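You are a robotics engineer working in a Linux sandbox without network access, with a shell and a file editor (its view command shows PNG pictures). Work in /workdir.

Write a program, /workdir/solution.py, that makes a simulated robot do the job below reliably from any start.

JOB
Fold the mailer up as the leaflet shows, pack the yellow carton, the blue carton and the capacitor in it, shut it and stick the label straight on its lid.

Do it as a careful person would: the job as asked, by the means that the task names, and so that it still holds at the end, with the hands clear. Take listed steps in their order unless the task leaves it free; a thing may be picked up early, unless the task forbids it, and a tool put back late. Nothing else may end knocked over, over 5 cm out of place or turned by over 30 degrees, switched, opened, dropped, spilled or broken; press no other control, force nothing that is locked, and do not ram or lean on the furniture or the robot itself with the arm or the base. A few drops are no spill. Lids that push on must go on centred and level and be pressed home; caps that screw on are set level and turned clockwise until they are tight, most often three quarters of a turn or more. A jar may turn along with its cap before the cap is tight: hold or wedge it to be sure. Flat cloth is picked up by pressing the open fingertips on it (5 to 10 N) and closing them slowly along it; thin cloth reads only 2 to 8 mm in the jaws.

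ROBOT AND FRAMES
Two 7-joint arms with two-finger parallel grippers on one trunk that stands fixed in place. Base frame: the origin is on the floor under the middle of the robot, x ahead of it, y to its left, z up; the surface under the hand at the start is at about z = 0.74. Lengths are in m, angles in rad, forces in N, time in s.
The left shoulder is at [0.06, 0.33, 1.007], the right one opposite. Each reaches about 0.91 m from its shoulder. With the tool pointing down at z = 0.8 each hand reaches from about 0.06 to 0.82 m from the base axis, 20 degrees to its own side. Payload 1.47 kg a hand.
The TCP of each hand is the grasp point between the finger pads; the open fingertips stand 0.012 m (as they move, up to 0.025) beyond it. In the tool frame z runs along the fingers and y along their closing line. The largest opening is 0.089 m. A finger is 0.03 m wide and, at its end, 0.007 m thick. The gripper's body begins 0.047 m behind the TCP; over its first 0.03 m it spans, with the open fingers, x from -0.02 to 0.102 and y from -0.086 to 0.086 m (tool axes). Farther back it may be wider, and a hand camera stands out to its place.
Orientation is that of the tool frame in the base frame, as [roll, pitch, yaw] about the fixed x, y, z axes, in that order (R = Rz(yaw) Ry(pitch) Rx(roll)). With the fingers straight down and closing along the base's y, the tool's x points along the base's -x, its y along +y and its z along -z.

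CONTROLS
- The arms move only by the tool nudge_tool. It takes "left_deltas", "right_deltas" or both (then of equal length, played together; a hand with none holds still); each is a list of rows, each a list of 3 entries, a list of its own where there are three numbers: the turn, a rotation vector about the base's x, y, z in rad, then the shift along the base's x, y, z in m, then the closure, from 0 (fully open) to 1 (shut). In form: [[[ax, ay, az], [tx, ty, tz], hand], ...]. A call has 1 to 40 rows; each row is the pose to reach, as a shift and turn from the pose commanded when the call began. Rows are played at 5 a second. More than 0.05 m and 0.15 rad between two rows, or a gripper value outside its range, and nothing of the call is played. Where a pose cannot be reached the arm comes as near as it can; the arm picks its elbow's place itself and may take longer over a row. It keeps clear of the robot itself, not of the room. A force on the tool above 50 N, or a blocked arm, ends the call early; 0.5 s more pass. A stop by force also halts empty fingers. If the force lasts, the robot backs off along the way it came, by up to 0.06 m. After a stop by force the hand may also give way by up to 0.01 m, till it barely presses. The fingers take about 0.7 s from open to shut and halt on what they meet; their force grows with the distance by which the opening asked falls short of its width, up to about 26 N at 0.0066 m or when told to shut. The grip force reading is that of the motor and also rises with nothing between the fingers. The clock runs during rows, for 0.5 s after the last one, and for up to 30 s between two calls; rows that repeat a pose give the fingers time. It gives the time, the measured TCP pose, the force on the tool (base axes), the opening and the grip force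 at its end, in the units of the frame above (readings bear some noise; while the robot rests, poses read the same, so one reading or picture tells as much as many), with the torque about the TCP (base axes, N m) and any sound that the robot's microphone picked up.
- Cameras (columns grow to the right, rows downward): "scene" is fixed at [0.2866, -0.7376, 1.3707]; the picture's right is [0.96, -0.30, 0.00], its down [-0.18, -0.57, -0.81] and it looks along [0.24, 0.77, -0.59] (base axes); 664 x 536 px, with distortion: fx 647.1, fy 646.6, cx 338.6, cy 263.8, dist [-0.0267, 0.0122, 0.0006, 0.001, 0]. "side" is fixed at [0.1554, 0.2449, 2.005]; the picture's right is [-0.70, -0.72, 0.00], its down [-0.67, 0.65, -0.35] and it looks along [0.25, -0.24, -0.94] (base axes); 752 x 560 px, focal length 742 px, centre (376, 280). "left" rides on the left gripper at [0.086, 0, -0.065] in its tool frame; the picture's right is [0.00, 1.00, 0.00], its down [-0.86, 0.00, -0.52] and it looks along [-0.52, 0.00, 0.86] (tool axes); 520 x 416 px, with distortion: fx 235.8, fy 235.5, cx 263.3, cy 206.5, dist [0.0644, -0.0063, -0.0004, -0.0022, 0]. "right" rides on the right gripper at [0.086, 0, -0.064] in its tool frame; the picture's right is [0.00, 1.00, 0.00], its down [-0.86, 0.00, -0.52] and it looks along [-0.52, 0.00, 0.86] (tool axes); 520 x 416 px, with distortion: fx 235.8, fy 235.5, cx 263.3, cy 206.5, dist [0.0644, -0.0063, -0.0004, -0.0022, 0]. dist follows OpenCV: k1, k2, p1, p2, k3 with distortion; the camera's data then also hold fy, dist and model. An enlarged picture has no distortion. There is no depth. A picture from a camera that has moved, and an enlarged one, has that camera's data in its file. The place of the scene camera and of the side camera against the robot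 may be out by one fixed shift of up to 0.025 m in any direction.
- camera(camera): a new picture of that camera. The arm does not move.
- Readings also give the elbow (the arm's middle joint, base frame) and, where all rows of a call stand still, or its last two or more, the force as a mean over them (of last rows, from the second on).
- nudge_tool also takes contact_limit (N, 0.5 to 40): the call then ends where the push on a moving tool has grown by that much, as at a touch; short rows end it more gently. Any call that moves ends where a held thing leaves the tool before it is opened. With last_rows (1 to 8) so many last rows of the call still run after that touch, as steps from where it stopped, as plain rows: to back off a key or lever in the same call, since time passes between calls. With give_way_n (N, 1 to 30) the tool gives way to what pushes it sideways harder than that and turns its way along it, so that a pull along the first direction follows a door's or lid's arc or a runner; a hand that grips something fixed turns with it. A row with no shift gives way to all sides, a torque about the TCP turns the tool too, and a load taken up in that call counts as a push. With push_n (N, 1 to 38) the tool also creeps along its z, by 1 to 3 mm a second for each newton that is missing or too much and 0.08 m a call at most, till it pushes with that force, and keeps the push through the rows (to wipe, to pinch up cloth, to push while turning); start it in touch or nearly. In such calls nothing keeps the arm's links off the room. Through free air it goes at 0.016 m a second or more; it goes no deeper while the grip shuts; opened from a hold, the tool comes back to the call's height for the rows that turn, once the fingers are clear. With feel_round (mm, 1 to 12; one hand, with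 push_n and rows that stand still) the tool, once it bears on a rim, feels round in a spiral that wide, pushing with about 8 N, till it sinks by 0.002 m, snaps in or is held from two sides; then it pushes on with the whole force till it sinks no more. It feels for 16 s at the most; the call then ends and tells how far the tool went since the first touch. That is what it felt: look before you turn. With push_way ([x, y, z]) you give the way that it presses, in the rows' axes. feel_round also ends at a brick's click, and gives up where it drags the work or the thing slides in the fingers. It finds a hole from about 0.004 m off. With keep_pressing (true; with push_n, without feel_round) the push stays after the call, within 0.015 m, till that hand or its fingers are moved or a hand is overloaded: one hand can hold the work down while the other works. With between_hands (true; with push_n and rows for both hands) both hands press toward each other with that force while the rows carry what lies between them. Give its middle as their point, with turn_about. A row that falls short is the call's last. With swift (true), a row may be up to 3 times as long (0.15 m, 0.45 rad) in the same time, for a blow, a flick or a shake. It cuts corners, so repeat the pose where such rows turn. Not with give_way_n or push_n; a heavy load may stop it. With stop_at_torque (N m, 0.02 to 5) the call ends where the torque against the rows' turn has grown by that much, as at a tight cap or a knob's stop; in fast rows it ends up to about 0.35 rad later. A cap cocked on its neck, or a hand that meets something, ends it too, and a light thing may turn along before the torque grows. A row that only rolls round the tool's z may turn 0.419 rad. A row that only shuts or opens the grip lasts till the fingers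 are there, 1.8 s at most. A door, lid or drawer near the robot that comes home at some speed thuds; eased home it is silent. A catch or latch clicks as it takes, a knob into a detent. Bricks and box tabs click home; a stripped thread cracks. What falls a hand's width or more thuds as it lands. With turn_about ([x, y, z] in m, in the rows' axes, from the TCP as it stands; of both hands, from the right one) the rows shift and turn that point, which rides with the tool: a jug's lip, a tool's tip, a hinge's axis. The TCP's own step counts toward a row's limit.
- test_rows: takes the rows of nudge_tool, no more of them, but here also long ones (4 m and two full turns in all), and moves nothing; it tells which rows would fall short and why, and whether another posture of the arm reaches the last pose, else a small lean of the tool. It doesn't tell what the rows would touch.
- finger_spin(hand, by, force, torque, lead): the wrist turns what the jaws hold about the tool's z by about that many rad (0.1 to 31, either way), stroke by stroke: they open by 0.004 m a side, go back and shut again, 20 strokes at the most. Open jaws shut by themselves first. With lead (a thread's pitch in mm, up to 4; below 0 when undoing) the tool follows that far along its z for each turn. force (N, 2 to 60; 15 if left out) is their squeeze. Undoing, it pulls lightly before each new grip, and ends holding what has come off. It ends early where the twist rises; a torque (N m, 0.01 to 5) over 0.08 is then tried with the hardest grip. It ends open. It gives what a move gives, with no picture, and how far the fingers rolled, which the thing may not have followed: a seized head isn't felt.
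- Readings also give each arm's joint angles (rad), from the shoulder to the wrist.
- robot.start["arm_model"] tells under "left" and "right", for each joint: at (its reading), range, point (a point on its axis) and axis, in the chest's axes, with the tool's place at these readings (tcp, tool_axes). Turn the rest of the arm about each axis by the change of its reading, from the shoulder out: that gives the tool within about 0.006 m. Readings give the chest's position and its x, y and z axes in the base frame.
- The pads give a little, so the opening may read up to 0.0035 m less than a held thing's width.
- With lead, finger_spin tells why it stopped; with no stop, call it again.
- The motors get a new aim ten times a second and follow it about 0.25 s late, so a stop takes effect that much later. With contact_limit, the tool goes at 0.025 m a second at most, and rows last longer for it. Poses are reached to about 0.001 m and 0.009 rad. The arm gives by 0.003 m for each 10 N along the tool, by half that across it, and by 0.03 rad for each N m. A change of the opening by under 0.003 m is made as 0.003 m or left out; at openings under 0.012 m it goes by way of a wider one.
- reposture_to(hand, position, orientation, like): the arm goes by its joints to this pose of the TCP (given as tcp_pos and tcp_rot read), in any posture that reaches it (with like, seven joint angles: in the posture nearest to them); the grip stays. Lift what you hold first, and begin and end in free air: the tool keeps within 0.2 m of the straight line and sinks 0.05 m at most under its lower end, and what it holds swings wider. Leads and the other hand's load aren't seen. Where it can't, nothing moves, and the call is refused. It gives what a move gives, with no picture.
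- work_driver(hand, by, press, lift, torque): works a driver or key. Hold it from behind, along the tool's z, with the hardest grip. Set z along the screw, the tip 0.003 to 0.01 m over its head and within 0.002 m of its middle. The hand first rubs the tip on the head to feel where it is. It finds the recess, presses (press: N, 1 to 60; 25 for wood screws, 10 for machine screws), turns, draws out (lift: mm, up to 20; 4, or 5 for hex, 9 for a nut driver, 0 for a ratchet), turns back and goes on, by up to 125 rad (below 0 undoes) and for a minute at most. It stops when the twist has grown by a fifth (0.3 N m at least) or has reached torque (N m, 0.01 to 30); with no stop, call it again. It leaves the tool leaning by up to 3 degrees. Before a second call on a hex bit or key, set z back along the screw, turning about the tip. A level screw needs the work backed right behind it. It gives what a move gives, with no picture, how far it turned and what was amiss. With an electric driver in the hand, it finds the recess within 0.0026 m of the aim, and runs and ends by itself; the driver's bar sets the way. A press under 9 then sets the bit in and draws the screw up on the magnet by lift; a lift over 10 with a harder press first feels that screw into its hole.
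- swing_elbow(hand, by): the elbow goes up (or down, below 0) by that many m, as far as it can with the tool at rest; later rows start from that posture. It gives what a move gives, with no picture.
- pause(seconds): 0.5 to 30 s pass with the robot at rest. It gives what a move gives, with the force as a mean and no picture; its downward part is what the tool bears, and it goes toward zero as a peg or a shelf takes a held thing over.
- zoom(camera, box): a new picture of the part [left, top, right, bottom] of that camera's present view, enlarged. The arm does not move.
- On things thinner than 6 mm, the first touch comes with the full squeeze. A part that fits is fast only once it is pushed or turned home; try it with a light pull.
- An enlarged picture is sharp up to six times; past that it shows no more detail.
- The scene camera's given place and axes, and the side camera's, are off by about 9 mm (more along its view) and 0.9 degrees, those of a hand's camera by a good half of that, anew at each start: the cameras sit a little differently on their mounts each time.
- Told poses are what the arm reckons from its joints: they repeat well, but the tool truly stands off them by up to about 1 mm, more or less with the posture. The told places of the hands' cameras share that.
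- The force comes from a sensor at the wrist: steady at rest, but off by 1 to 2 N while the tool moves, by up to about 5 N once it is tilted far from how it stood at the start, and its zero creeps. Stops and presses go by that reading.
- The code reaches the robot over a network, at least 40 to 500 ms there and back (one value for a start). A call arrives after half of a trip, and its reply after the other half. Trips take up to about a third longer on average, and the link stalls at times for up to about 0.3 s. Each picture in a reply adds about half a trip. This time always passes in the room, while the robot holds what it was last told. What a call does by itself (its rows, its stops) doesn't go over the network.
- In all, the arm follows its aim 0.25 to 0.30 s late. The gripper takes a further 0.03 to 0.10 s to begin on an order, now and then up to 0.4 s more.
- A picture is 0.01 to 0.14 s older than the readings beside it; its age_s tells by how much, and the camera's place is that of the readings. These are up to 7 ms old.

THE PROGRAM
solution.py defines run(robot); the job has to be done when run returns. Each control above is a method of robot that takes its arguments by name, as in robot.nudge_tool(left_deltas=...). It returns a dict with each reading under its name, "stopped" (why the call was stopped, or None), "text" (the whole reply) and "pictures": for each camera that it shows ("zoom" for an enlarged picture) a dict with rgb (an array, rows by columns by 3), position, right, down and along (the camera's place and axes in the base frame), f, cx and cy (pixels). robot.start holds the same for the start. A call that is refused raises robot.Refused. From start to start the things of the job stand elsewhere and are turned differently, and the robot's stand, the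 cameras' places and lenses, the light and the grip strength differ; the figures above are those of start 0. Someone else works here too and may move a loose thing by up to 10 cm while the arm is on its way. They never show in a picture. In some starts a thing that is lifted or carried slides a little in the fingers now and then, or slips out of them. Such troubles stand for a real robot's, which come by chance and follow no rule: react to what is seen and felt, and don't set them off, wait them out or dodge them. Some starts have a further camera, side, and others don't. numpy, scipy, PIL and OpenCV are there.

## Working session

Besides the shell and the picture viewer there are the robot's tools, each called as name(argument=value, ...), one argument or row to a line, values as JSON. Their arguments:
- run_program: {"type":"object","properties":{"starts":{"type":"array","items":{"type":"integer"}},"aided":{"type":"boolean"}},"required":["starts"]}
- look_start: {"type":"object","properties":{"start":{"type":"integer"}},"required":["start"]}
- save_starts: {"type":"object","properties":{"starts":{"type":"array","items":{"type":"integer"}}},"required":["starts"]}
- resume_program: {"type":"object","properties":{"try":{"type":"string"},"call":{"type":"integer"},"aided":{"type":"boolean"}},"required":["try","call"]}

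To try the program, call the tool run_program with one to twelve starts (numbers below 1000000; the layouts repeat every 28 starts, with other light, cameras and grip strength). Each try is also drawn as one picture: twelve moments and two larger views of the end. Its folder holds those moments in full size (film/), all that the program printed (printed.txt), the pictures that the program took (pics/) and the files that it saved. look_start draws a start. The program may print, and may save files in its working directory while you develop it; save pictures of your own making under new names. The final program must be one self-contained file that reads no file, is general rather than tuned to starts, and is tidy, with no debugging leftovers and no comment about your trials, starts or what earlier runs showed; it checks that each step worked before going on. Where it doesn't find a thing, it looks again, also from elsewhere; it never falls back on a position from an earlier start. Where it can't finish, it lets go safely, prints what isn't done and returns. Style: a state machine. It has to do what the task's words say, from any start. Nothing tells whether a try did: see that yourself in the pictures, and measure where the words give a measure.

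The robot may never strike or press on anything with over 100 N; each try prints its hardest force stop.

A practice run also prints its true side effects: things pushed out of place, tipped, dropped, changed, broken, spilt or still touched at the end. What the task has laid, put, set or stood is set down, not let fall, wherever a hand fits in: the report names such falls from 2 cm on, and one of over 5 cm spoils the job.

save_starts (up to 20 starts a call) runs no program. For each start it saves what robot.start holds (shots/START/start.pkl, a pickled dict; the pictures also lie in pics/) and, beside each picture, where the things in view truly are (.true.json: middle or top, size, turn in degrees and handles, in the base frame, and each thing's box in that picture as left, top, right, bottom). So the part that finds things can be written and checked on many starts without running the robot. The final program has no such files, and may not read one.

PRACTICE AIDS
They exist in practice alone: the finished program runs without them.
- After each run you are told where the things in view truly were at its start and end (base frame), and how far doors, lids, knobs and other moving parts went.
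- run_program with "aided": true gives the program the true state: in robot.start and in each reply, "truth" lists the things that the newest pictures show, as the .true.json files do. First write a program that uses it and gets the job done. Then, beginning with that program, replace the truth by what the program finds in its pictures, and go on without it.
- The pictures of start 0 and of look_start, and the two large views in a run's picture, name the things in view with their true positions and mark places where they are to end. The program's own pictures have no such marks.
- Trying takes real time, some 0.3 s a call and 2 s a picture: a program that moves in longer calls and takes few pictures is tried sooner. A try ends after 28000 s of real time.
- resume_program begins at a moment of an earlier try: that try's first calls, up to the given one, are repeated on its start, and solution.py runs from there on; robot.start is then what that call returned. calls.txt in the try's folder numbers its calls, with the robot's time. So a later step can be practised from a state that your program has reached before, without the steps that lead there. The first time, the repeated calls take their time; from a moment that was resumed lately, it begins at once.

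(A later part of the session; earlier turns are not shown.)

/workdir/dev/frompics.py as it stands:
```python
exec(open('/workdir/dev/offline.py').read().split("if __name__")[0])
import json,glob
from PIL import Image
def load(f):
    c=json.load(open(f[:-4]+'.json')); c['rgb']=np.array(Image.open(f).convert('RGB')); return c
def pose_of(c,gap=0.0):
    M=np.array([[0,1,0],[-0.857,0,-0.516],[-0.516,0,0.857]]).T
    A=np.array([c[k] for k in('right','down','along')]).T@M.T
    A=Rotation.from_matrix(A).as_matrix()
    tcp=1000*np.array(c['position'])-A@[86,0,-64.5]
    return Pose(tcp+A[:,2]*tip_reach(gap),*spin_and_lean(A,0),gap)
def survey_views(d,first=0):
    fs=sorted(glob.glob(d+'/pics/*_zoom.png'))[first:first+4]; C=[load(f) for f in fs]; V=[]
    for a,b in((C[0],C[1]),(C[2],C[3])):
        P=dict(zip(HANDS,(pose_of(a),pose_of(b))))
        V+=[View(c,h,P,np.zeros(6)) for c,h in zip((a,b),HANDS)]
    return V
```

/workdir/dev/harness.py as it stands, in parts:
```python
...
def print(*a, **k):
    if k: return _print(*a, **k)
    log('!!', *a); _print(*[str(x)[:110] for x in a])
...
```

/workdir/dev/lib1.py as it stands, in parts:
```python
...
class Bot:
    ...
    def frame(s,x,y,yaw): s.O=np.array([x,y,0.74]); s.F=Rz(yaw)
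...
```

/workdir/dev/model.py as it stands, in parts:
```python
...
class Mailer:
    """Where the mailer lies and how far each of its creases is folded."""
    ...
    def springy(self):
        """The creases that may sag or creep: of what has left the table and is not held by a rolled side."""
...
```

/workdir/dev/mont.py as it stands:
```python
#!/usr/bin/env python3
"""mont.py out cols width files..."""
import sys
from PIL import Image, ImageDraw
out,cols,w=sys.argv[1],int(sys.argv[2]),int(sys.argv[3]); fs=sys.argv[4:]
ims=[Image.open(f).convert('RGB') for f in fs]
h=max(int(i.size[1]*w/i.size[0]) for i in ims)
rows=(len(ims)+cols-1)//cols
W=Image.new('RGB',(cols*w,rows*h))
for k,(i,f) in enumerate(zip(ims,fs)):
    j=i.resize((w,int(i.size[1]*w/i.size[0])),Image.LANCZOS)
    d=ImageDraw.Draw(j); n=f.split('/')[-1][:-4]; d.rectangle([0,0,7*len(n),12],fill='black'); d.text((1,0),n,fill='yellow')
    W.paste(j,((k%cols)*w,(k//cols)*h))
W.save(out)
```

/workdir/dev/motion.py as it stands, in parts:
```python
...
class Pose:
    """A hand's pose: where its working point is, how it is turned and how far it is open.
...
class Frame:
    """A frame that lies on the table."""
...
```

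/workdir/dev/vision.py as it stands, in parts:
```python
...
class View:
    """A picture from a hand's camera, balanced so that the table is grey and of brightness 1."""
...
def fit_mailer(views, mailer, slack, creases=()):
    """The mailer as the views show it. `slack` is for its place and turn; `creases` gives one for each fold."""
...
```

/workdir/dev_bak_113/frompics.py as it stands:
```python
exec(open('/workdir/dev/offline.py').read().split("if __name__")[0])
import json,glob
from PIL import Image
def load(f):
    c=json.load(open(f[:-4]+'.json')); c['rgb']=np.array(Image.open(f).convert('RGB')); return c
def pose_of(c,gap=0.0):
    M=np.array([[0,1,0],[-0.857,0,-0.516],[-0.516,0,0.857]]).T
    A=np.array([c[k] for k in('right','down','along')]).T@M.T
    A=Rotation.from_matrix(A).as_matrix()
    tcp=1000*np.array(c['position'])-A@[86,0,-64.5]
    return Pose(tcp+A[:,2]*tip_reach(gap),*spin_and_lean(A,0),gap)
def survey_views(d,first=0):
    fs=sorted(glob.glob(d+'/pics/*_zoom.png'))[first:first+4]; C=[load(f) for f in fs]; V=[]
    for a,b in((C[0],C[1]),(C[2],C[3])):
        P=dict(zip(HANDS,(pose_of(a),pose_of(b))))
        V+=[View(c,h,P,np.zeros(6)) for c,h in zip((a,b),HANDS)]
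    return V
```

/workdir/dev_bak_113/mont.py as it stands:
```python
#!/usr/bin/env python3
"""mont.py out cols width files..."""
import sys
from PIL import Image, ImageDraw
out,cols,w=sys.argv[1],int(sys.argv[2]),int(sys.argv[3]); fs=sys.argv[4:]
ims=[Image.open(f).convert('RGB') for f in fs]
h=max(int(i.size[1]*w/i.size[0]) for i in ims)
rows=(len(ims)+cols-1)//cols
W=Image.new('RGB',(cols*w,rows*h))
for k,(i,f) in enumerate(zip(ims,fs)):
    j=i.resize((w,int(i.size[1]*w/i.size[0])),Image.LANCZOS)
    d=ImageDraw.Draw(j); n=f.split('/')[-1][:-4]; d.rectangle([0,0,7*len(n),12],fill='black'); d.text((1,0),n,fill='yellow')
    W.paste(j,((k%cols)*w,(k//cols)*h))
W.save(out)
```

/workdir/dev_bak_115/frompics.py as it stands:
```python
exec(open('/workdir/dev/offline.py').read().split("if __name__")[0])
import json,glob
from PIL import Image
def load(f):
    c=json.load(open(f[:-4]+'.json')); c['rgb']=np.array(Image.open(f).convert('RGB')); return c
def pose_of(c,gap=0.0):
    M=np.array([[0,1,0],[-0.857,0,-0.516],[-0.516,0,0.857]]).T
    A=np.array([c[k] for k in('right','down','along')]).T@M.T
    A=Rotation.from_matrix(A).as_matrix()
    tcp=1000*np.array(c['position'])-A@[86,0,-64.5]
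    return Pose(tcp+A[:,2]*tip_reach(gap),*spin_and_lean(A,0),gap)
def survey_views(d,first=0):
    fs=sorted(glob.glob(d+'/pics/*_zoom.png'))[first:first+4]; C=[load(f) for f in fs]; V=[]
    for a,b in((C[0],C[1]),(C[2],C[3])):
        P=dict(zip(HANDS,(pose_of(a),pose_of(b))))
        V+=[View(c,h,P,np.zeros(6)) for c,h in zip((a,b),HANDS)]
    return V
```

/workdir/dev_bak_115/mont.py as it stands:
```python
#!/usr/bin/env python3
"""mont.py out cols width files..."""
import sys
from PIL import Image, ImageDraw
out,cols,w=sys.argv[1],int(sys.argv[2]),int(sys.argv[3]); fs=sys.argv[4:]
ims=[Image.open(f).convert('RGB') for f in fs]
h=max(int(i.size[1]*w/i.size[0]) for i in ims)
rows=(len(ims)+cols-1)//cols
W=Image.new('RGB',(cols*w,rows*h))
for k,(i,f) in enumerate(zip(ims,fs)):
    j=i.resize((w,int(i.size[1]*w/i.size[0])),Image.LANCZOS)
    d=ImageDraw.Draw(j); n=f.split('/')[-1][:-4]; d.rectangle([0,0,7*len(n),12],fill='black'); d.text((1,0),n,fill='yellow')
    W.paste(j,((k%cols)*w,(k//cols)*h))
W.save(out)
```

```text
start 229: the program ran to its end; ended at 1089 s after 465 calls; force stops 0; side effects: none; picture: runs/116_start229/film.png
truly, at the start (base frame, m): mailer middle [0.589, -0.015, 0.741], turned -67.0 degrees; yellow carton middle [0.643, 0.196, 0.749], turned 97.0 degrees; mailer inside top [0.593, -0.014, 0.743], turned -67.0 degrees; blue carton middle [0.691, 0.294, 0.748], turned 32.0 degrees; capacitor middle [0.515, 0.247, 0.749], turned -32.0 degrees; label middle [0.688, -0.387, 0.816], turned -88.0 degrees; mailer front wall middle [0.515, -0.047, 0.741], turned to 0.0 degrees (shut 90.0, open 0.0); mailer right front ear middle [0.558, -0.143, 0.741], turned to -0.0 degrees (shut 90.0, open 0.0); mailer left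 front ear middle [0.475, 0.049, 0.741], turned to -0.0 degrees (shut 90.0, open 0.0); mailer right outer wall middle [0.635, -0.122, 0.741], turned to -0.0 degrees (shut 90.0, open 0.0); mailer right wall top middle [0.648, -0.152, 0.741], turned to -0.0 degrees (shut 90.0, open 0.0); mailer left inner wall middle [0.518, 0.15, 0.741], turned to -0.0 degrees (shut 90.0, open 0.0); mailer right inner wall middle [0.661, -0.181, 0.741], turned to -0.0 degrees (shut 90.0, open 0.0); mailer left wall top middle [0.531, 0.121, 0.741], turned to -0.0 degrees (shut 90.0, open 0.0); mailer left outer wall middle [0.544, 0.091, 0.741], turned to -0.0 degrees (shut 90.0, open 0.0); mailer back wall middle [0.664, 0.017, 0.741], turned to -0.0 degrees (shut 90.0, open 0.0)
truly, at the end (base frame, m): mailer middle [0.52, -0.003, 0.741], turned -91.0 degrees; yellow carton middle [0.518, 0.043, 0.752], turned 0.0 degrees; mailer inside top [0.524, -0.003, 0.743], turned -91.0 degrees; blue carton middle [0.516, -0.05, 0.751], turned 0.0 degrees; capacitor middle [0.517, -0.002, 0.752], turned 180.0 degrees; label middle [0.521, -0.025, 0.8], turned -91.0 degrees; mailer right wall top middle [0.519, -0.086, 0.8], turned to 91.2 degrees (shut 90.0, open 0.0); mailer left wall top middle [0.521, 0.079, 0.801], turned to 88.4 degrees (shut 90.0, open 0.0); mailer right front ear middle [0.49, -0.086, 0.77], turned to 89.4 degrees (shut 90.0, open 0.0); mailer left front ear middle [0.492, 0.08, 0.77], turned to 89.4 degrees (shut 90.0, open 0.0); mailer right outer wall middle [0.519, -0.089, 0.771], turned to 89.5 degrees (shut 90.0, open 0.0); mailer right lid wing middle [0.52, -0.077, 0.777], turned to 92.9 degrees (shut 90.0, open 0.0); mailer right inner wall middle [0.519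, -0.082, 0.772], turned to 88.1 degrees (shut 90.0, open 0.0); mailer left outer wall middle [0.521, 0.083, 0.771], turned to 89.5 degrees (shut 90.0, open 0.0); mailer left lid wing middle [0.522, 0.069, 0.777], turned to 95.8 degrees (shut 90.0, open 0.0); mailer left inner wall middle [0.521, 0.075, 0.772], turned to 90.9 degrees (shut 90.0, open 0.0)
truly, parts that move: mailer front wall turns from 90 (shut) to 0 (open) degrees: 0 at the start, -0.1 to 139.4 on the way, 89.3 at the end; mailer right front ear turns from 90 (shut) to 0 (open) degrees: -0 at the start, -6.7 to 154.9 on the way, 89.4 at the end; mailer left front ear turns from 90 (shut) to 0 (open) degrees: -0 at the start, -6.7 to 146.2 on the way, 89.4 at the end; mailer right outer wall turns from 90 (shut) to 0 (open) degrees: -0 at the start, -0 to 90.4 on the way, 89.5 at the end; mailer right wall top turns from 90 (shut) to 0 (open) degrees: -0 at the start, -0.9 to 98.3 on the way, 91.2 at the end; mailer left inner wall turns from 90 (shut) to 0 (open) degrees: -0 at the start, -0 to 109.3 on the way, 90.9 at the end; mailer right inner wall turns from 90 (shut) to 0 (open) degrees: -0 at the start, -0 to 109 on the way, 88.1 at the end; mailer left wall top turns from 90 (shut) to 0 (open) degrees: -0 at the start, -0.2 to 98.1 on the way, 88.4 at the end
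blue: the blue carton is not between the fingers
The mailer is folded, packed, shut and labelled.

start 230: the program ran to its end; ended at 1177 s after 469 calls; force stops 0; side effects: none; picture: runs/116_start230/film.png
truly, at the start (base frame, m): mailer middle [0.497, -0.041, 0.741], turned -128.0 degrees; yellow carton middle [0.513, 0.339, 0.749], turned -161.0 degrees; mailer inside top [0.5, -0.044, 0.743], turned -128.0 degrees; blue carton middle [0.377, 0.206, 0.748], turned -80.0 degrees; capacitor middle [0.537, 0.23, 0.749], turned 50.0 degrees; label middle [0.564, -0.355, 0.816], turned -69.0 degrees; mailer right front ear middle [0.369, -0.074, 0.741], turned to -0.0 degrees (shut 90.0, open 0.0); mailer right outer wall middle [0.425, -0.132, 0.741], turned to -0.0 degrees (shut 90.0, open 0.0); mailer right wall top middle [0.405, -0.157, 0.741], turned to -0.0 degrees (shut 90.0, open 0.0); mailer right inner wall middle [0.385, -0.183, 0.741], turned to -0.0 degrees (shut 90.0, open 0.0); mailer front wall middle [0.434, 0.009, 0.741], turned to 0.0 degrees (shut 90.0, open 0.0); mailer right back ear middle [0.494, -0.173, 0.741], turned to 0.0 degrees (shut 90.0, open 0.0); mailer left inner wall middle [0.609, 0.1, 0.741], turned to -0.0 degrees (shut 90.0, open 0.0); mailer left front ear middle [0.5, 0.09, 0.741], turned to -0.0 degrees (shut 90.0, open 0.0); mailer left wall top middle [0.589, 0.075, 0.741], turned to -0.0 degrees (shut 90.0, open 0.0); mailer back wall middle [0.561, -0.092, 0.741], turned to -0.0 degrees (shut 90.0, open 0.0)
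truly, at the end (base frame, m): mailer middle [0.479, 0.11, 0.741], turned -81.0 degrees; yellow carton middle [0.468, 0.157, 0.752], turned -172.0 degrees; mailer inside top [0.483, 0.11, 0.743], turned -81.0 degrees; blue carton middle [0.481, 0.061, 0.751], turned -169.0 degrees; capacitor middle [0.475, 0.111, 0.752], turned 10.0 degrees; label middle [0.482, 0.09, 0.8], turned -80.0 degrees; mailer right wall top middle [0.492, 0.028, 0.8], turned to 92.8 degrees (shut 90.0, open 0.0); mailer left wall top middle [0.465, 0.191, 0.8], turned to 91.7 degrees (shut 90.0, open 0.0); mailer left front ear middle [0.436, 0.186, 0.77], turned to 89.4 degrees (shut 90.0, open 0.0); mailer right front ear middle [0.463, 0.023, 0.77], turned to 89.4 degrees (shut 90.0, open 0.0); mailer right outer wall middle [0.493, 0.025, 0.771], turned to 89.5 degrees (shut 90.0, open 0.0); mailer left outer wall middle [0.465, 0.194, 0.771], turned to 89.5 degrees (shut 90.0, open 0.0); mailer right lid wing middle [0.492, 0.038, 0.777], turned to 94.7 degrees (shut 90.0, open 0.0); mailer left lid wing middle [0.468, 0.181, 0.777], turned to 94.9 degrees (shut 90.0, open 0.0); mailer right inner wall middle [0.492, 0.032, 0.772], turned to 86.5 degrees (shut 90.0, open 0.0); mailer left inner wall middle [0.466, 0.187, 0.772], turned to 87.6 degrees (shut 90.0, open 0.0)
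truly, parts that move: mailer right front ear turns from 90 (shut) to 0 (open) degrees: -0 at the start, -6.7 to 149.9 on the way, 89.4 at the end; mailer right outer wall turns from 90 (shut) to 0 (open) degrees: -0 at the start, -0 to 90.4 on the way, 89.5 at the end; mailer right wall top turns from 90 (shut) to 0 (open) degrees: -0 at the start, -0.9 to 99.5 on the way, 92.8 at the end; mailer right inner wall turns from 90 (shut) to 0 (open) degrees: -0 at the start, -0 to 109.2 on the way, 86.5 at the end; mailer front wall turns from 90 (shut) to 0 (open) degrees: 0 at the start, 0 to 139.6 on the way, 89.3 at the end; mailer right back ear turns from 90 (shut) to 0 (open) degrees: 0 at the start, -25 to 147.9 on the way, 89.5 at the end; mailer left inner wall turns from 90 (shut) to 0 (open) degrees: -0 at the start, -0 to 108.8 on the way, 87.6 at the end; mailer left front ear turns from 90 (shut) to 0 (open) degrees: -0 at the start, -6.7 to 148.4 on the way, 89.4 at the end
shut: the lid does not stay shut
The mailer is folded, packed, shut and labelled.

start 231: the program ran to its end; ended at 1076 s after 457 calls; force stops 0; side effects: none; picture: runs/116_start231/film.png
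truly, at the start (base frame, m): mailer middle [0.556, -0.079, 0.741], turned -113.0 degrees; yellow carton middle [0.79, 0.2, 0.749], turned 49.0 degrees; mailer inside top [0.56, -0.081, 0.743], turned -113.0 degrees; blue carton middle [0.489, 0.117, 0.748], turned 50.0 degrees; capacitor middle [0.611, 0.181, 0.749], turned -175.0 degrees; label middle [0.502, -0.361, 0.816], turned -112.0 degrees; mailer right inner wall middle [0.486, -0.245, 0.741], turned to -0.0 degrees (shut 90.0, open 0.0); mailer right wall top middle [0.498, -0.216, 0.741], turned to -0.0 degrees (shut 90.0, open 0.0); mailer right outer wall middle [0.511, -0.185, 0.741], turned to -0.0 degrees (shut 90.0, open 0.0); mailer right front ear middle [0.442, -0.144, 0.741], turned to -0.0 degrees (shut 90.0, open 0.0); label feeder middle [0.547, -0.379, 0.777], turned -112.0 degrees; mailer right back ear middle [0.588, -0.207, 0.741], turned to 0.0 degrees (shut 90.0, open 0.0); mailer front wall middle [0.482, -0.047, 0.741], turned to 0.0 degrees (shut 90.0, open 0.0); mailer left front ear middle [0.524, 0.049, 0.741], turned to -0.0 degrees (shut 90.0, open 0.0); mailer back wall middle [0.631, -0.111, 0.741], turned to -0.0 degrees (shut 90.0, open 0.0); mailer right lid wing middle [0.667, -0.23, 0.741], turned to 0.0 degrees (shut 90.0, open 0.0)
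truly, at the end (base frame, m): mailer middle [0.525, 0.055, 0.741], turned -85.0 degrees; yellow carton middle [0.52, 0.103, 0.752], turned 5.0 degrees; mailer inside top [0.529, 0.055, 0.743], turned -85.0 degrees; blue carton middle [0.526, 0.01, 0.751], turned -175.0 degrees; capacitor middle [0.523, 0.057, 0.752], turned 5.0 degrees; label middle [0.528, 0.036, 0.8], turned -85.0 degrees; mailer right wall top middle [0.533, -0.027, 0.8], turned to 93.1 degrees (shut 90.0, open 0.0); mailer left wall top middle [0.518, 0.138, 0.801], turned to 90.1 degrees (shut 90.0, open 0.0); mailer right front ear middle [0.503, -0.03, 0.77], turned to 89.4 degrees (shut 90.0, open 0.0); mailer right outer wall middle [0.533, -0.031, 0.771], turned to 89.5 degrees (shut 90.0, open 0.0); mailer left front ear middle [0.489, 0.135, 0.77], turned to 89.4 degrees (shut 90.0, open 0.0); mailer right lid wing middle [0.533, -0.017, 0.777], turned to 95.5 degrees (shut 90.0, open 0.0); mailer right inner wall middle [0.532, -0.023, 0.771], turned to 86.2 degrees (shut 90.0, open 0.0); mailer left outer wall middle [0.518, 0.141, 0.771], turned to 89.5 degrees (shut 90.0, open 0.0); mailer left lid wing middle [0.52, 0.128, 0.777], turned to 94.7 degrees (shut 90.0, open 0.0); mailer left inner wall middle [0.518, 0.134, 0.772], turned to 89.2 degrees (shut 90.0, open 0.0)
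truly, parts that move: mailer right inner wall turns from 90 (shut) to 0 (open) degrees: -0 at the start, -0 to 107.8 on the way, 86.2 at the end; mailer right wall top turns from 90 (shut) to 0 (open) degrees: -0 at the start, -1 to 99.4 on the way, 93.1 at the end; mailer right outer wall turns from 90 (shut) to 0 (open) degrees: -0 at the start, -0 to 90.4 on the way, 89.5 at the end; mailer right front ear turns from 90 (shut) to 0 (open) degrees: -0 at the start, -5.5 to 150.7 on the way, 89.4 at the end; mailer right back ear turns from 90 (shut) to 0 (open) degrees: 0 at the start, -22.7 to 148.6 on the way, 89.5 at the end; mailer front wall turns from 90 (shut) to 0 (open) degrees: 0 at the start, 0 to 138.7 on the way, 89.3 at the end; mailer left front ear turns from 90 (shut) to 0 (open) degrees: -0 at the start, -5.5 to 153.7 on the way, 89.4 at the end; mailer back wall turns from 90 (shut) to 0 (open) degrees: -0 at the start, -0.3 to 146.2 on the way, 91.2 at the end
The mailer is folded, packed, shut and labelled.

start 242: the program ran to its end; ended at 1200 s after 584 calls; force stops 0; side effects: none; picture: runs/116_start242/film.png
truly, at the start (base frame, m): mailer middle [0.54, 0.087, 0.741], turned -169.0 degrees; yellow carton middle [0.697, 0.317, 0.749], turned 19.0 degrees; mailer inside top [0.541, 0.083, 0.743], turned -169.0 degrees; blue carton middle [0.531, 0.278, 0.748], turned -70.0 degrees; capacitor middle [0.504, 0.37, 0.749], turned -169.0 degrees; label middle [0.434, -0.291, 0.816], turned -80.0 degrees; mailer right lid wing middle [0.477, -0.089, 0.741], turned to 0.0 degrees (shut 90.0, open 0.0); mailer right back ear middle [0.453, -0.011, 0.741], turned to 0.0 degrees (shut 90.0, open 0.0); mailer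 lid middle [0.571, -0.07, 0.741], turned to -0.0 degrees (shut 90.0, open 0.0); label feeder middle [0.482, -0.282, 0.777], turned -80.0 degrees; mailer tuck flap middle [0.586, -0.144, 0.741], turned to -0.0 degrees (shut 90.0, open 0.0); mailer back wall middle [0.556, 0.008, 0.741], turned to -0.0 degrees (shut 90.0, open 0.0); mailer right outer wall middle [0.427, 0.065, 0.741], turned to -0.0 degrees (shut 90.0, open 0.0); mailer right wall top middle [0.395, 0.059, 0.741], turned to -0.0 degrees (shut 90.0, open 0.0); mailer right inner wall middle [0.363, 0.053, 0.741], turned to -0.0 degrees (shut 90.0, open 0.0); mailer left lid wing middle [0.665, -0.052, 0.741], turned to 0.0 degrees (shut 90.0, open 0.0)
truly, at the end (base frame, m): mailer middle [0.532, 0.169, 0.741], turned -73.0 degrees; yellow carton middle [0.515, 0.209, 0.752], turned 16.0 degrees; mailer inside top [0.535, 0.171, 0.743], turned -73.0 degrees; blue carton middle [0.542, 0.122, 0.751], turned -163.0 degrees; capacitor middle [0.529, 0.167, 0.752], turned 17.0 degrees; label middle [0.55, 0.146, 0.8], turned -83.0 degrees; mailer left wall top middle [0.508, 0.249, 0.8], turned to 91.8 degrees (shut 90.0, open 0.0); mailer right wall top middle [0.555, 0.09, 0.801], turned to 90.2 degrees (shut 90.0, open 0.0); mailer left front ear middle [0.48, 0.24, 0.77], turned to 89.4 degrees (shut 90.0, open 0.0); mailer left outer wall middle [0.507, 0.252, 0.771], turned to 89.5 degrees (shut 90.0, open 0.0); mailer left lid wing middle [0.512, 0.239, 0.777], turned to 95.5 degrees (shut 90.0, open 0.0); mailer left inner wall middle [0.509, 0.245, 0.772], turned to 87.5 degrees (shut 90.0, open 0.0); mailer right front ear middle [0.527, 0.082, 0.77], turned to 89.4 degrees (shut 90.0, open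 0.0); mailer right outer wall middle [0.556, 0.087, 0.771], turned to 89.5 degrees (shut 90.0, open 0.0); mailer right lid wing middle [0.554, 0.1, 0.777], turned to 93.0 degrees (shut 90.0, open 0.0); mailer right inner wall middle [0.554, 0.094, 0.772], turned to 89.1 degrees (shut 90.0, open 0.0)
truly, parts that move: mailer right lid wing turns from 90 (shut) to 0 (open) degrees: 0 at the start, 0 to 160.5 on the way, 93 at the end; mailer right back ear turns from 90 (shut) to 0 (open) degrees: 0 at the start, -23 to 150.2 on the way, 89.5 at the end; mailer lid turns from 90 (shut) to 0 (open) degrees: -0 at the start, -5.9 to 91.5 on the way, 91.5 at the end; mailer tuck flap turns from 90 (shut) to 0 (open) degrees: -0 at the start, -0.5 to 130 on the way, 88.1 at the end; mailer back wall turns from 90 (shut) to 0 (open) degrees: -0 at the start, -0.1 to 146.3 on the way, 91.2 at the end; mailer right outer wall turns from 90 (shut) to 0 (open) degrees: -0 at the start, -0 to 90.4 on the way, 89.5 at the end; mailer right wall top turns from 90 (shut) to 0 (open) degrees: -0 at the start, -0.9 to 98.8 on the way, 90.2 at the end; mailer right inner wall turns from 90 (shut) to 0 (open) degrees: -0 at the start, -0 to 109.7 on the way, 89.1 at the end
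stick: the label has stayed between the fingers
stick: stopped in row 14 (right hand): the held thing left the tool; the commanded pose is now the measured one
inspect: the label sticks 11 mm and 10 degrees off its place
inspect: the label sticks 11 mm and 10 degrees off its place
inspect: the label sticks 11 mm and 10 degrees off its place
inspect: the label sticks 11 mm and 10 degrees off its place
inspect: the label sticks 12 mm and 10 degrees off its place
inspect: the label sticks 11 mm and 10 degrees off its place
inspect: the label sticks 11 mm and 10 degrees off its place
inspect: the label sticks 11 mm and 10 degrees off its place
inspect: the label sticks 11 mm and 10 degrees off its place
Not done: see the lid shut and the label straight on it

start 245: the program ran to its end; ended at 984 s after 447 calls; force stops 0; side effects: none; picture: runs/116_start245/film.png
truly, at the start (base frame, m): mailer middle [0.327, -0.028, 0.741], turned -97.0 degrees; yellow carton middle [0.532, 0.162, 0.749], turned 111.0 degrees; mailer inside top [0.331, -0.028, 0.743], turned -97.0 degrees; blue carton middle [0.348, 0.287, 0.748], turned 112.0 degrees; capacitor middle [0.461, 0.201, 0.749], turned 40.0 degrees; label middle [0.395, -0.363, 0.816], turned -118.0 degrees; mailer left inner wall middle [0.348, 0.151, 0.741], turned to -0.0 degrees (shut 90.0, open 0.0); mailer right lid wing middle [0.476, -0.141, 0.741], turned to 0.0 degrees (shut 90.0, open 0.0); mailer right back ear middle [0.395, -0.141, 0.741], turned to 0.0 degrees (shut 90.0, open 0.0); mailer left wall top middle [0.344, 0.12, 0.741], turned to -0.0 degrees (shut 90.0, open 0.0); mailer lid middle [0.487, -0.046, 0.741], turned to -0.0 degrees (shut 90.0, open 0.0); mailer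 back wall middle [0.408, -0.037, 0.741], turned to -0.0 degrees (shut 90.0, open 0.0); mailer left back ear middle [0.418, 0.068, 0.741], turned to 0.0 degrees (shut 90.0, open 0.0); mailer left outer wall middle [0.341, 0.087, 0.741], turned to -0.0 degrees (shut 90.0, open 0.0); mailer tuck flap middle [0.562, -0.054, 0.741], turned to -0.0 degrees (shut 90.0, open 0.0); mailer right outer wall middle [0.314, -0.142, 0.741], turned to -0.0 degrees (shut 90.0, open 0.0)
truly, at the end (base frame, m): mailer middle [0.494, 0.083, 0.741], turned -78.0 degrees; yellow carton middle [0.483, 0.126, 0.752], turned 11.0 degrees; mailer inside top [0.498, 0.083, 0.743], turned -78.0 degrees; blue carton middle [0.5, 0.036, 0.751], turned 103.0 degrees; capacitor middle [0.492, 0.083, 0.752], turned 12.0 degrees; label middle [0.495, 0.062, 0.8], turned -78.0 degrees; mailer left wall top middle [0.477, 0.164, 0.8], turned to 91.8 degrees (shut 90.0, open 0.0); mailer right wall top middle [0.512, 0.002, 0.801], turned to 89.6 degrees (shut 90.0, open 0.0); mailer right front ear middle [0.483, -0.004, 0.77], turned to 89.4 degrees (shut 90.0, open 0.0); mailer left front ear middle [0.449, 0.157, 0.77], turned to 89.4 degrees (shut 90.0, open 0.0); mailer left outer wall middle [0.477, 0.167, 0.771], turned to 89.5 degrees (shut 90.0, open 0.0); mailer right outer wall middle [0.512, -0.002, 0.771], turned to 89.5 degrees (shut 90.0, open 0.0); mailer left lid wing middle [0.481, 0.154, 0.777], turned to 95.9 degrees (shut 90.0, open 0.0); mailer left inner wall middle [0.478, 0.16, 0.772], turned to 87.5 degrees (shut 90.0, open 0.0); mailer right lid wing middle [0.511, 0.011, 0.777], turned to 93.5 degrees (shut 90.0, open 0.0); mailer right inner wall middle [0.511, 0.005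, 0.772], turned to 89.7 degrees (shut 90.0, open 0.0)
truly, parts that move: mailer left inner wall turns from 90 (shut) to 0 (open) degrees: -0 at the start, -0 to 109 on the way, 87.5 at the end; mailer right lid wing turns from 90 (shut) to 0 (open) degrees: 0 at the start, 0 to 160.1 on the way, 93.5 at the end; mailer right back ear turns from 90 (shut) to 0 (open) degrees: 0 at the start, -22 to 142.7 on the way, 89.5 at the end; mailer left wall top turns from 90 (shut) to 0 (open) degrees: -0 at the start, -0.2 to 98.4 on the way, 91.8 at the end; mailer lid turns from 90 (shut) to 0 (open) degrees: -0 at the start, -5.9 to 91.5 on the way, 91.5 at the end; mailer back wall turns from 90 (shut) to 0 (open) degrees: -0 at the start, -0 to 145.9 on the way, 91.2 at the end; mailer left back ear turns from 90 (shut) to 0 (open) degrees: 0 at the start, -22 to 151.4 on the way, 89.5 at the end; mailer left outer wall turns from 90 (shut) to 0 (open) degrees: -0 at the start, -0 to 90.4 on the way, 89.5 at the end
The mailer is folded, packed, shut and labelled.

start 246: the program ran to its end; ended at 1069 s after 440 calls; force stops 0; side effects: none; picture: runs/116_start246/film.png
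truly, at the start (base frame, m): mailer middle [0.546, -0.005, 0.741], turned -79.0 degrees; yellow carton middle [0.728, 0.235, 0.749], turned 142.0 degrees; mailer inside top [0.55, -0.004, 0.743], turned -79.0 degrees; blue carton middle [0.629, 0.264, 0.748], turned 50.0 degrees; capacitor middle [0.523, 0.302, 0.749], turned -149.0 degrees; label middle [0.508, -0.358, 0.816], turned -99.0 degrees; mailer right front ear middle [0.489, -0.123, 0.741], turned to -0.0 degrees (shut 90.0, open 0.0); mailer front wall middle [0.467, -0.021, 0.741], turned to 0.0 degrees (shut 90.0, open 0.0); mailer right outer wall middle [0.569, -0.118, 0.741], turned to -0.0 degrees (shut 90.0, open 0.0); mailer right wall top middle [0.575, -0.15, 0.741], turned to -0.0 degrees (shut 90.0, open 0.0); mailer right inner wall middle [0.582, -0.182, 0.741], turned to -0.0 degrees (shut 90.0, open 0.0); mailer left front ear middle [0.447, 0.082, 0.741], turned to -0.0 degrees (shut 90.0, open 0.0); mailer right back ear middle [0.645, -0.092, 0.741], turned to 0.0 degrees (shut 90.0, open 0.0); mailer back wall middle [0.626, 0.011, 0.741], turned to -0.0 degrees (shut 90.0, open 0.0); mailer left outer wall middle [0.523, 0.108, 0.741], turned to -0.0 degrees (shut 90.0, open 0.0); mailer left wall top middle [0.517, 0.141, 0.741], turned to -0.0 degrees (shut 90.0, open 0.0)
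truly, at the end (base frame, m): mailer middle [0.533, 0.055, 0.741], turned -83.0 degrees; yellow carton middle [0.526, 0.102, 0.752], turned 5.0 degrees; mailer inside top [0.537, 0.056, 0.743], turned -83.0 degrees; blue carton middle [0.534, 0.011, 0.751], turned -83.0 degrees; capacitor middle [0.53, 0.058, 0.752], turned -173.0 degrees; label middle [0.536, 0.036, 0.8], turned -83.0 degrees; mailer right wall top middle [0.544, -0.027, 0.8], turned to 92.3 degrees (shut 90.0, open 0.0); mailer left wall top middle [0.523, 0.137, 0.8], turned to 91.3 degrees (shut 90.0, open 0.0); mailer right front ear middle [0.515, -0.031, 0.77], turned to 89.4 degrees (shut 90.0, open 0.0); mailer right outer wall middle [0.544, -0.03, 0.771], turned to 89.5 degrees (shut 90.0, open 0.0); mailer left front ear middle [0.494, 0.133, 0.77], turned to 89.4 degrees (shut 90.0, open 0.0); mailer right lid wing middle [0.544, -0.018, 0.777], turned to 93.0 degrees (shut 90.0, open 0.0); mailer right inner wall middle [0.543, -0.023, 0.772], turned to 87.0 degrees (shut 90.0, open 0.0); mailer left outer wall middle [0.523, 0.14, 0.771], turned to 89.5 degrees (shut 90.0, open 0.0); mailer left lid wing middle [0.525, 0.127, 0.777], turned to 96.3 degrees (shut 90.0, open 0.0); mailer left inner wall middle [0.523, 0.133, 0.772], turned to 88.0 degrees (shut 90.0, open 0.0)
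truly, parts that move: mailer right front ear turns from 90 (shut) to 0 (open) degrees: -0 at the start, -6.7 to 147.4 on the way, 89.4 at the end; mailer front wall turns from 90 (shut) to 0 (open) degrees: 0 at the start, 0 to 139.7 on the way, 89.3 at the end; mailer right outer wall turns from 90 (shut) to 0 (open) degrees: -0 at the start, -0 to 90.4 on the way, 89.5 at the end; mailer right wall top turns from 90 (shut) to 0 (open) degrees: -0 at the start, -0.9 to 99.1 on the way, 92.3 at the end; mailer right inner wall turns from 90 (shut) to 0 (open) degrees: -0 at the start, -0 to 109.1 on the way, 87 at the end; mailer left front ear turns from 90 (shut) to 0 (open) degrees: -0 at the start, -6.7 to 148.7 on the way, 89.4 at the end; mailer right back ear turns from 90 (shut) to 0 (open) degrees: 0 at the start, -21.8 to 144.1 on the way, 89.5 at the end; mailer back wall turns from 90 (shut) to 0 (open) degrees: -0 at the start, -0 to 145.9 on the way, 91.2 at the end
The mailer is folded, packed, shut and labelled.

start 250: the program ran to its end; ended at 1543 s after 615 calls; force stops 0; side effects: none; picture: runs/116_start250/film.png
truly, at the start (base frame, m): mailer middle [0.552, 0.05, 0.741], turned -124.0 degrees; yellow carton middle [0.743, 0.384, 0.749], turned -168.0 degrees; mailer inside top [0.556, 0.048, 0.743], turned -124.0 degrees; blue carton middle [0.535, 0.352, 0.748], turned -169.0 degrees; capacitor middle [0.631, 0.389, 0.749], turned -161.0 degrees; label middle [0.524, -0.221, 0.816], turned -103.0 degrees; mailer right inner wall middle [0.452, -0.099, 0.741], turned to -0.0 degrees (shut 90.0, open 0.0); mailer right wall top middle [0.469, -0.073, 0.741], turned to -0.0 degrees (shut 90.0, open 0.0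); mailer right outer wall middle [0.488, -0.046, 0.741], turned to -0.0 degrees (shut 90.0, open 0.0); mailer right front ear middle [0.428, 0.008, 0.741], turned to -0.0 degrees (shut 90.0, open 0.0); mailer right back ear middle [0.56, -0.081, 0.741], turned to 0.0 degrees (shut 90.0, open 0.0); label feeder middle [0.572, -0.232, 0.777], turned -103.0 degrees; mailer left front ear middle [0.545, 0.182, 0.741], turned to -0.0 degrees (shut 90.0, open 0.0); mailer front wall middle [0.485, 0.095, 0.741], turned to 0.0 degrees (shut 90.0, open 0.0); mailer right lid wing middle [0.632, -0.119, 0.741], turned to 0.0 degrees (shut 90.0, open 0.0); mailer back wall middle [0.62, 0.005, 0.741], turned to -0.0 degrees (shut 90.0, open 0.0)
truly, at the end (base frame, m): mailer middle [0.484, 0.179, 0.741], turned -82.0 degrees; yellow carton middle [0.472, 0.22, 0.752], turned 7.0 degrees; mailer inside top [0.488, 0.179, 0.743], turned -82.0 degrees; blue carton middle [0.486, 0.134, 0.751], turned 99.0 degrees; capacitor middle [0.48, 0.18, 0.752], turned 9.0 degrees; label middle [0.524, -0.221, 0.816], turned -103.0 degrees; mailer right lid wing middle [0.525, 0.112, 0.851], turned to 98.0 degrees (shut 90.0, open 0.0); mailer tuck flap middle [0.54, 0.186, 0.926], turned to -0.1 degrees (shut 90.0, open 0.0); mailer left lid wing middle [0.524, 0.281, 0.851], turned to 0.7 degrees (shut 90.0, open 0.0); mailer right wall top middle [0.495, 0.097, 0.8], turned to 93.6 degrees (shut 90.0, open 0.0); mailer left wall top middle [0.473, 0.261, 0.8], turned to 92.4 degrees (shut 90.0, open 0.0); mailer right outer wall middle [0.495, 0.093, 0.771], turned to 89.5 degrees (shut 90.0, open 0.0); mailer right front ear middle [0.466, 0.093, 0.77], turned to 89.4 degrees (shut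 90.0, open 0.0); mailer right inner wall middle [0.494, 0.1, 0.771], turned to 85.7 degrees (shut 90.0, open 0.0); mailer lid middle [0.537, 0.186, 0.85], turned to -1.2 degrees (shut 90.0, open 0.0); mailer right back ear middle [0.524, 0.101, 0.77], turned to 89.4 degrees (shut 90.0, open 0.0)
truly, parts that move: mailer right inner wall turns from 90 (shut) to 0 (open) degrees: -0 at the start, -0 to 110 on the way, 85.7 at the end; mailer right wall top turns from 90 (shut) to 0 (open) degrees: -0 at the start, -0.9 to 99.2 on the way, 93.6 at the end; mailer right outer wall turns from 90 (shut) to 0 (open) degrees: -0 at the start, -0.1 to 90.4 on the way, 89.5 at the end; mailer right front ear turns from 90 (shut) to 0 (open) degrees: -0 at the start, -6.7 to 159 on the way, 89.4 at the end; mailer right back ear turns from 90 (shut) to 0 (open) degrees: 0 at the start, -25.8 to 142.4 on the way, 89.4 at the end; mailer left front ear turns from 90 (shut) to 0 (open) degrees: -0 at the start, -6.7 to 149.9 on the way, 89.4 at the end; mailer front wall turns from 90 (shut) to 0 (open) degrees: 0 at the start, 0 to 139.7 on the way, 89.9 at the end; mailer right lid wing turns from 90 (shut) to 0 (open) degrees: 0 at the start, 0 to 164.4 on the way, 98 at the end
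yellow: the yellow carton is not between the fingers
right wing: the wing has not stayed in
right wing: the wing has not stayed in
right wing: the wing has not stayed in
right wing: the wing has not stayed in
right wing: the wing has not stayed in
right wing: the wing has not stayed in
right wing: the wing has not stayed in
right wing: the wing has not stayed in
right wing: the wing has not stayed in
Not done: fold the right wing in; fold the left wing in; fold the tuck flap in; shut the lid; take the label off its feeder; stick the label straight on the lid; press the label down; see the lid shut and the label straight on it
```

```bash
cd /workdir; grep -n "def fold_wing" -A14 dev/job.py; grep -n "def holds_label" -A6 dev/job.py; grep -n "def withdraw" -A22 dev/job.py; grep -n "def swing_flap" -A22 dev/job.py; ls runs/116_start250/pics/*_zoom.png | tail -6 | tr '\n' ' '; python3 dev/mont.py v/w250.png 3 420 $(ls runs/116_start250/pics/*_zoom.png | tail -6); awk 'NR>=455 && NR<=490' runs/116_start242/calls.txt | cut -c1-170
```

```text
707:    def fold_wing(self, side):
708-        s, wing = SIDES[side], side + ' wing'
709-        self.place = self.table.farther_out(self.place)
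710-        self.hold_wall(OTHER[side], 'side')
711-        self.working, before = [wing], self.mailer.frame
712-        self.swing_flap(side, lambda a: wing_pose(self.mailer, side, a), 0, 163, ((s * 50, 0, 70), (s * 50, 0, 0)))
713-        angle = self.look({wing: 92})[wing]
714-        check(angle > 65 and abs(wrap(self.mailer.frame.yaw - before.yaw)) < 6, 'the wing has not stayed in')
715-        self.assume({wing: 92})
716-
717-    def fold_tuck(self):
718-        arms = self.arms
719-        if self.mailer.angles['tuck'] > 35:
720-            return
721-        self.hold_rim()
812:    def holds_label(self):
813-        return 0.15 < self.arms.gap('right') < 3.5
814-
815-    def peel_label(self):
816-        """Raise the end that overhangs the feeder with the lower finger, pinch it and lift the label off."""
817-        arms = self.arms
818-        if self.hold:
153:    def withdraw(self):
154-        """Take both hands away from the work after a setback, the holding one last. Only the label is not let go."""
155-        for hand in sorted(HANDS, key=lambda h: bool(self.hold) and h == self.hold[0]):
156-            for _ in range(3):
157-                try:
158-                    self.back_out(hand)
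159-                    break
160-                except (Setback, self.robot.Refused):
161-                    self.arms.resync(hand)
162-        self.unsure = True
163-        if self.hold != ('right', 'label') or not self.holds_label():
164-            self.hold = None
165-
166-    # ------------------------------------------------------------ holding the mailer
167-    def release(self):
168-        if self.hold:
169-            self.back_out(self.hold[0])
170-            self.hold = None
171-
172-    def pin(self, hand, pose, force):
173-        self.approach(hand, [pose.moved(UP * z) for z in (110, 30, 14, 8, 4, 1.5)])
174-        self.arms.bear(hand, force)
175-
626:    def swing_flap(self, hand, pose_at, start, top, way_in):
627-        """Push a flap round from `start` to `top`, hold it there and let it come back."""
628-        entry, over = pose_at(start - 27), [pose_at(a) for a in np.linspace(start, top, 11)]
629-        self.approach(hand, [entry.moved(self.along(*shift)) for shift in way_in] + [entry], over)
630-        self.arms.move({hand: over})
631-        self.arms.wait(5)
632-        away = [pose_at(60).moved(self.along(SIDES[hand] * u, v, z)) for u, v, z in ((40, 0, 15), (60, -25, 100))]
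633-        self.arms.move({hand: [pose_at(a) for a in np.linspace(top - 15, 60, 6)] + away})
634-
635-    def fold_ears(self, side):
636-        s = SIDES[side]
637-        self.hold_wall(OTHER[side], 'front')
638-        folded = {f'{side} {end} ear': 85 for end in ('back', 'front')}
639-        self.working, way_in = list(folded), ((s * 35, 0, 110), (s * 35, 0, 30))
640-        for end, top in (('back', 155), ('front', 148)):
641-            self.swing_flap(side, lambda a: ear_pose(self.mailer, side, end, a), 0, top, way_in)
642-        angles = self.look(folded)
643-        check(min(angles[name] for name in folded) > 42, 'an ear has not stayed in')
644-        self.assume(folded)
645-
646-    def raise_side(self, side):
647-        """Tip the mailer to get a finger under the flat side, and bend that up until it stays off the table."""
648-        arms, s, other, outer = self.arms, SIDES[side], OTHER[side], side + ' outer'
runs/116_start250/pics/630_zoom.png runs/116_start250/pics/642_zoom.png runs/116_start250/pics/650_zoom.png runs/116_start250/pics/651_zoom.png runs/116_start250/pics/660_zoom.png runs/116_start250/pics/672_zoom.png 455 1003.1 s nudge_tool
456 1004.1 s nudge_tool
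457 1005.6 s nudge_tool
458 1008.0 s nudge_tool
459 1009.6 s nudge_tool
460 1010.7 s nudge_tool
461 1012.3 s nudge_tool
462 1014.6 s nudge_tool
463 1015.8 s nudge_tool
464 1017.4 s nudge_tool
465 1019.7 s nudge_tool
466 1021.6 s nudge_tool
467 1021.7 s zoom
468 1021.9 s test_rows
469 1024.7 s nudge_tool
470 1027.7 s nudge_tool
471 1029.2 s nudge_tool
472 1030.4 s nudge_tool
473 1032.1 s nudge_tool
474 1034.2 s nudge_tool
475 1039.6 s nudge_tool
476 1039.6 s zoom
477 1039.7 s zoom
478 1043.9 s nudge_tool
479 1043.9 s zoom
480 1044.0 s test_rows
481 1048.4 s nudge_tool
482 1057.1 s nudge_tool
483 1062.3 s nudge_tool
484 1063.4 s nudge_tool
485 1065.0 s nudge_tool
486 1067.3 s nudge_tool
487 1069.5 s nudge_tool
488 1069.5 s zoom
489 1069.6 s zoom
490 1073.8 s nudge_tool
```

View /workdir/v/w250.png

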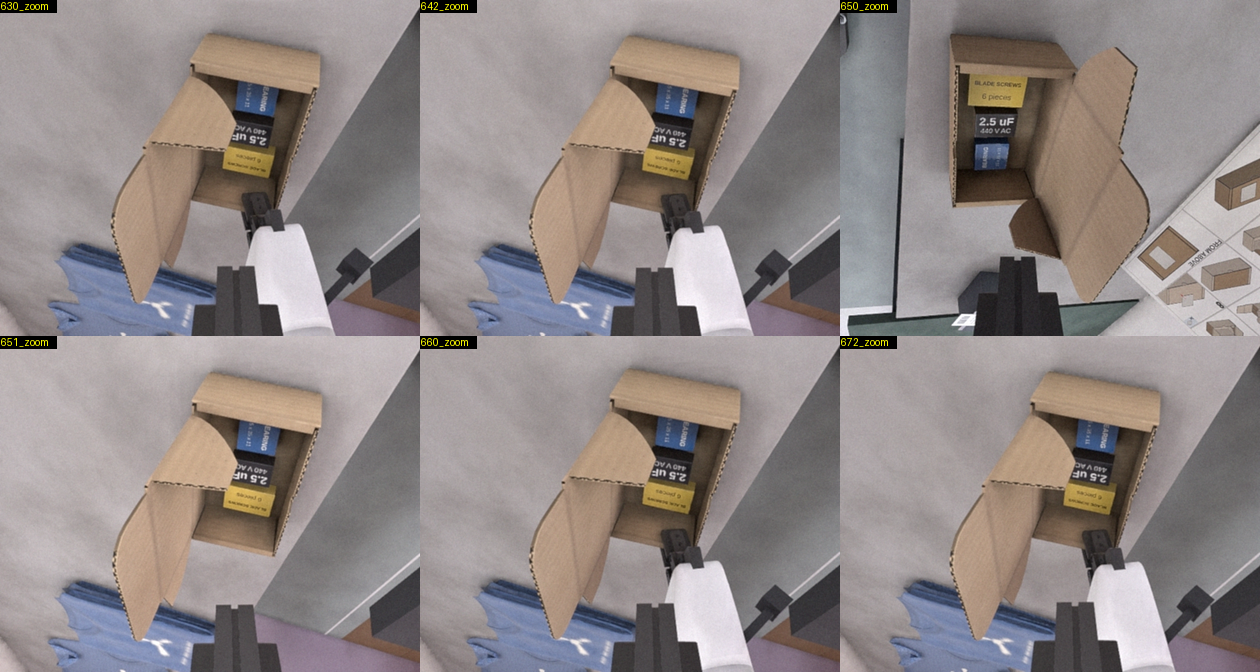

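```bash
cd /workdir && cat > /tmp/w.py <<'E'
exec(open('/workdir/dev/frompics.py').read())
d='/workdir/runs/116_start250/pics/'
A={'front':89,'back':90,'lid':0,'tuck':0,'left wing':0,'right wing':92}
for s in ('left','right'):
    A.update({s+' outer':90,s+' top':90,s+' inner':90,s+' front ear':90,s+' back ear':90})
def views(names):
    C={h:load(d+n+'_zoom.png') for h,n in names.items()}
    P={h:pose_of(c) for h,c in C.items()}
    P.setdefault('left',Pose(np.array([300,500,1100.]),0))
    return [View(c,h,P,np.zeros(6)) for h,c in C.items()]
g=Mailer(Frame(484,179,-82),A)
for names in ({'right':'672'},{'right':'660'},{'left':'650','right':'651'},{'left':'650'}):
    try:
        V=views(names) if 'right' in names else [views({'left':'650','right':'651'})[0]]
        seen,fit=fit_mailer(V,g,4.0,{**dict.fromkeys(g.springy(),3.0),'right wing':30.0})
        print(names,round(fit.support,2),round(seen.angles['right wing']),round(seen.angles['lid']),seen.frame.origin.round(),round(seen.frame.yaw,1))
    except Exception as e: print(names,repr(e))
E
timeout 40 python3 /tmp/w.py 2>&1 | tail -8; grep -a -h -o -E "(right|left)[ _]wing=[-0-9]+/[-0-9]+" runs/115_*/log.txt runs/112_*/log.txt | sort | uniq -c | sort -k1 -n | tail -20 | tr '\n' ' '
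```

```text
{'right': '672'} 0.7 43 -2 [483. 180. 740.] -82.3
{'right': '660'} 0.71 30 -2 [483. 180. 740.] -82.4
{'left': '650', 'right': '651'} 0.53 68 -2 [483. 179. 740.] -83.1
{'left': '650'} 0.96 81 -3 [484. 178. 740.] -82.3
```

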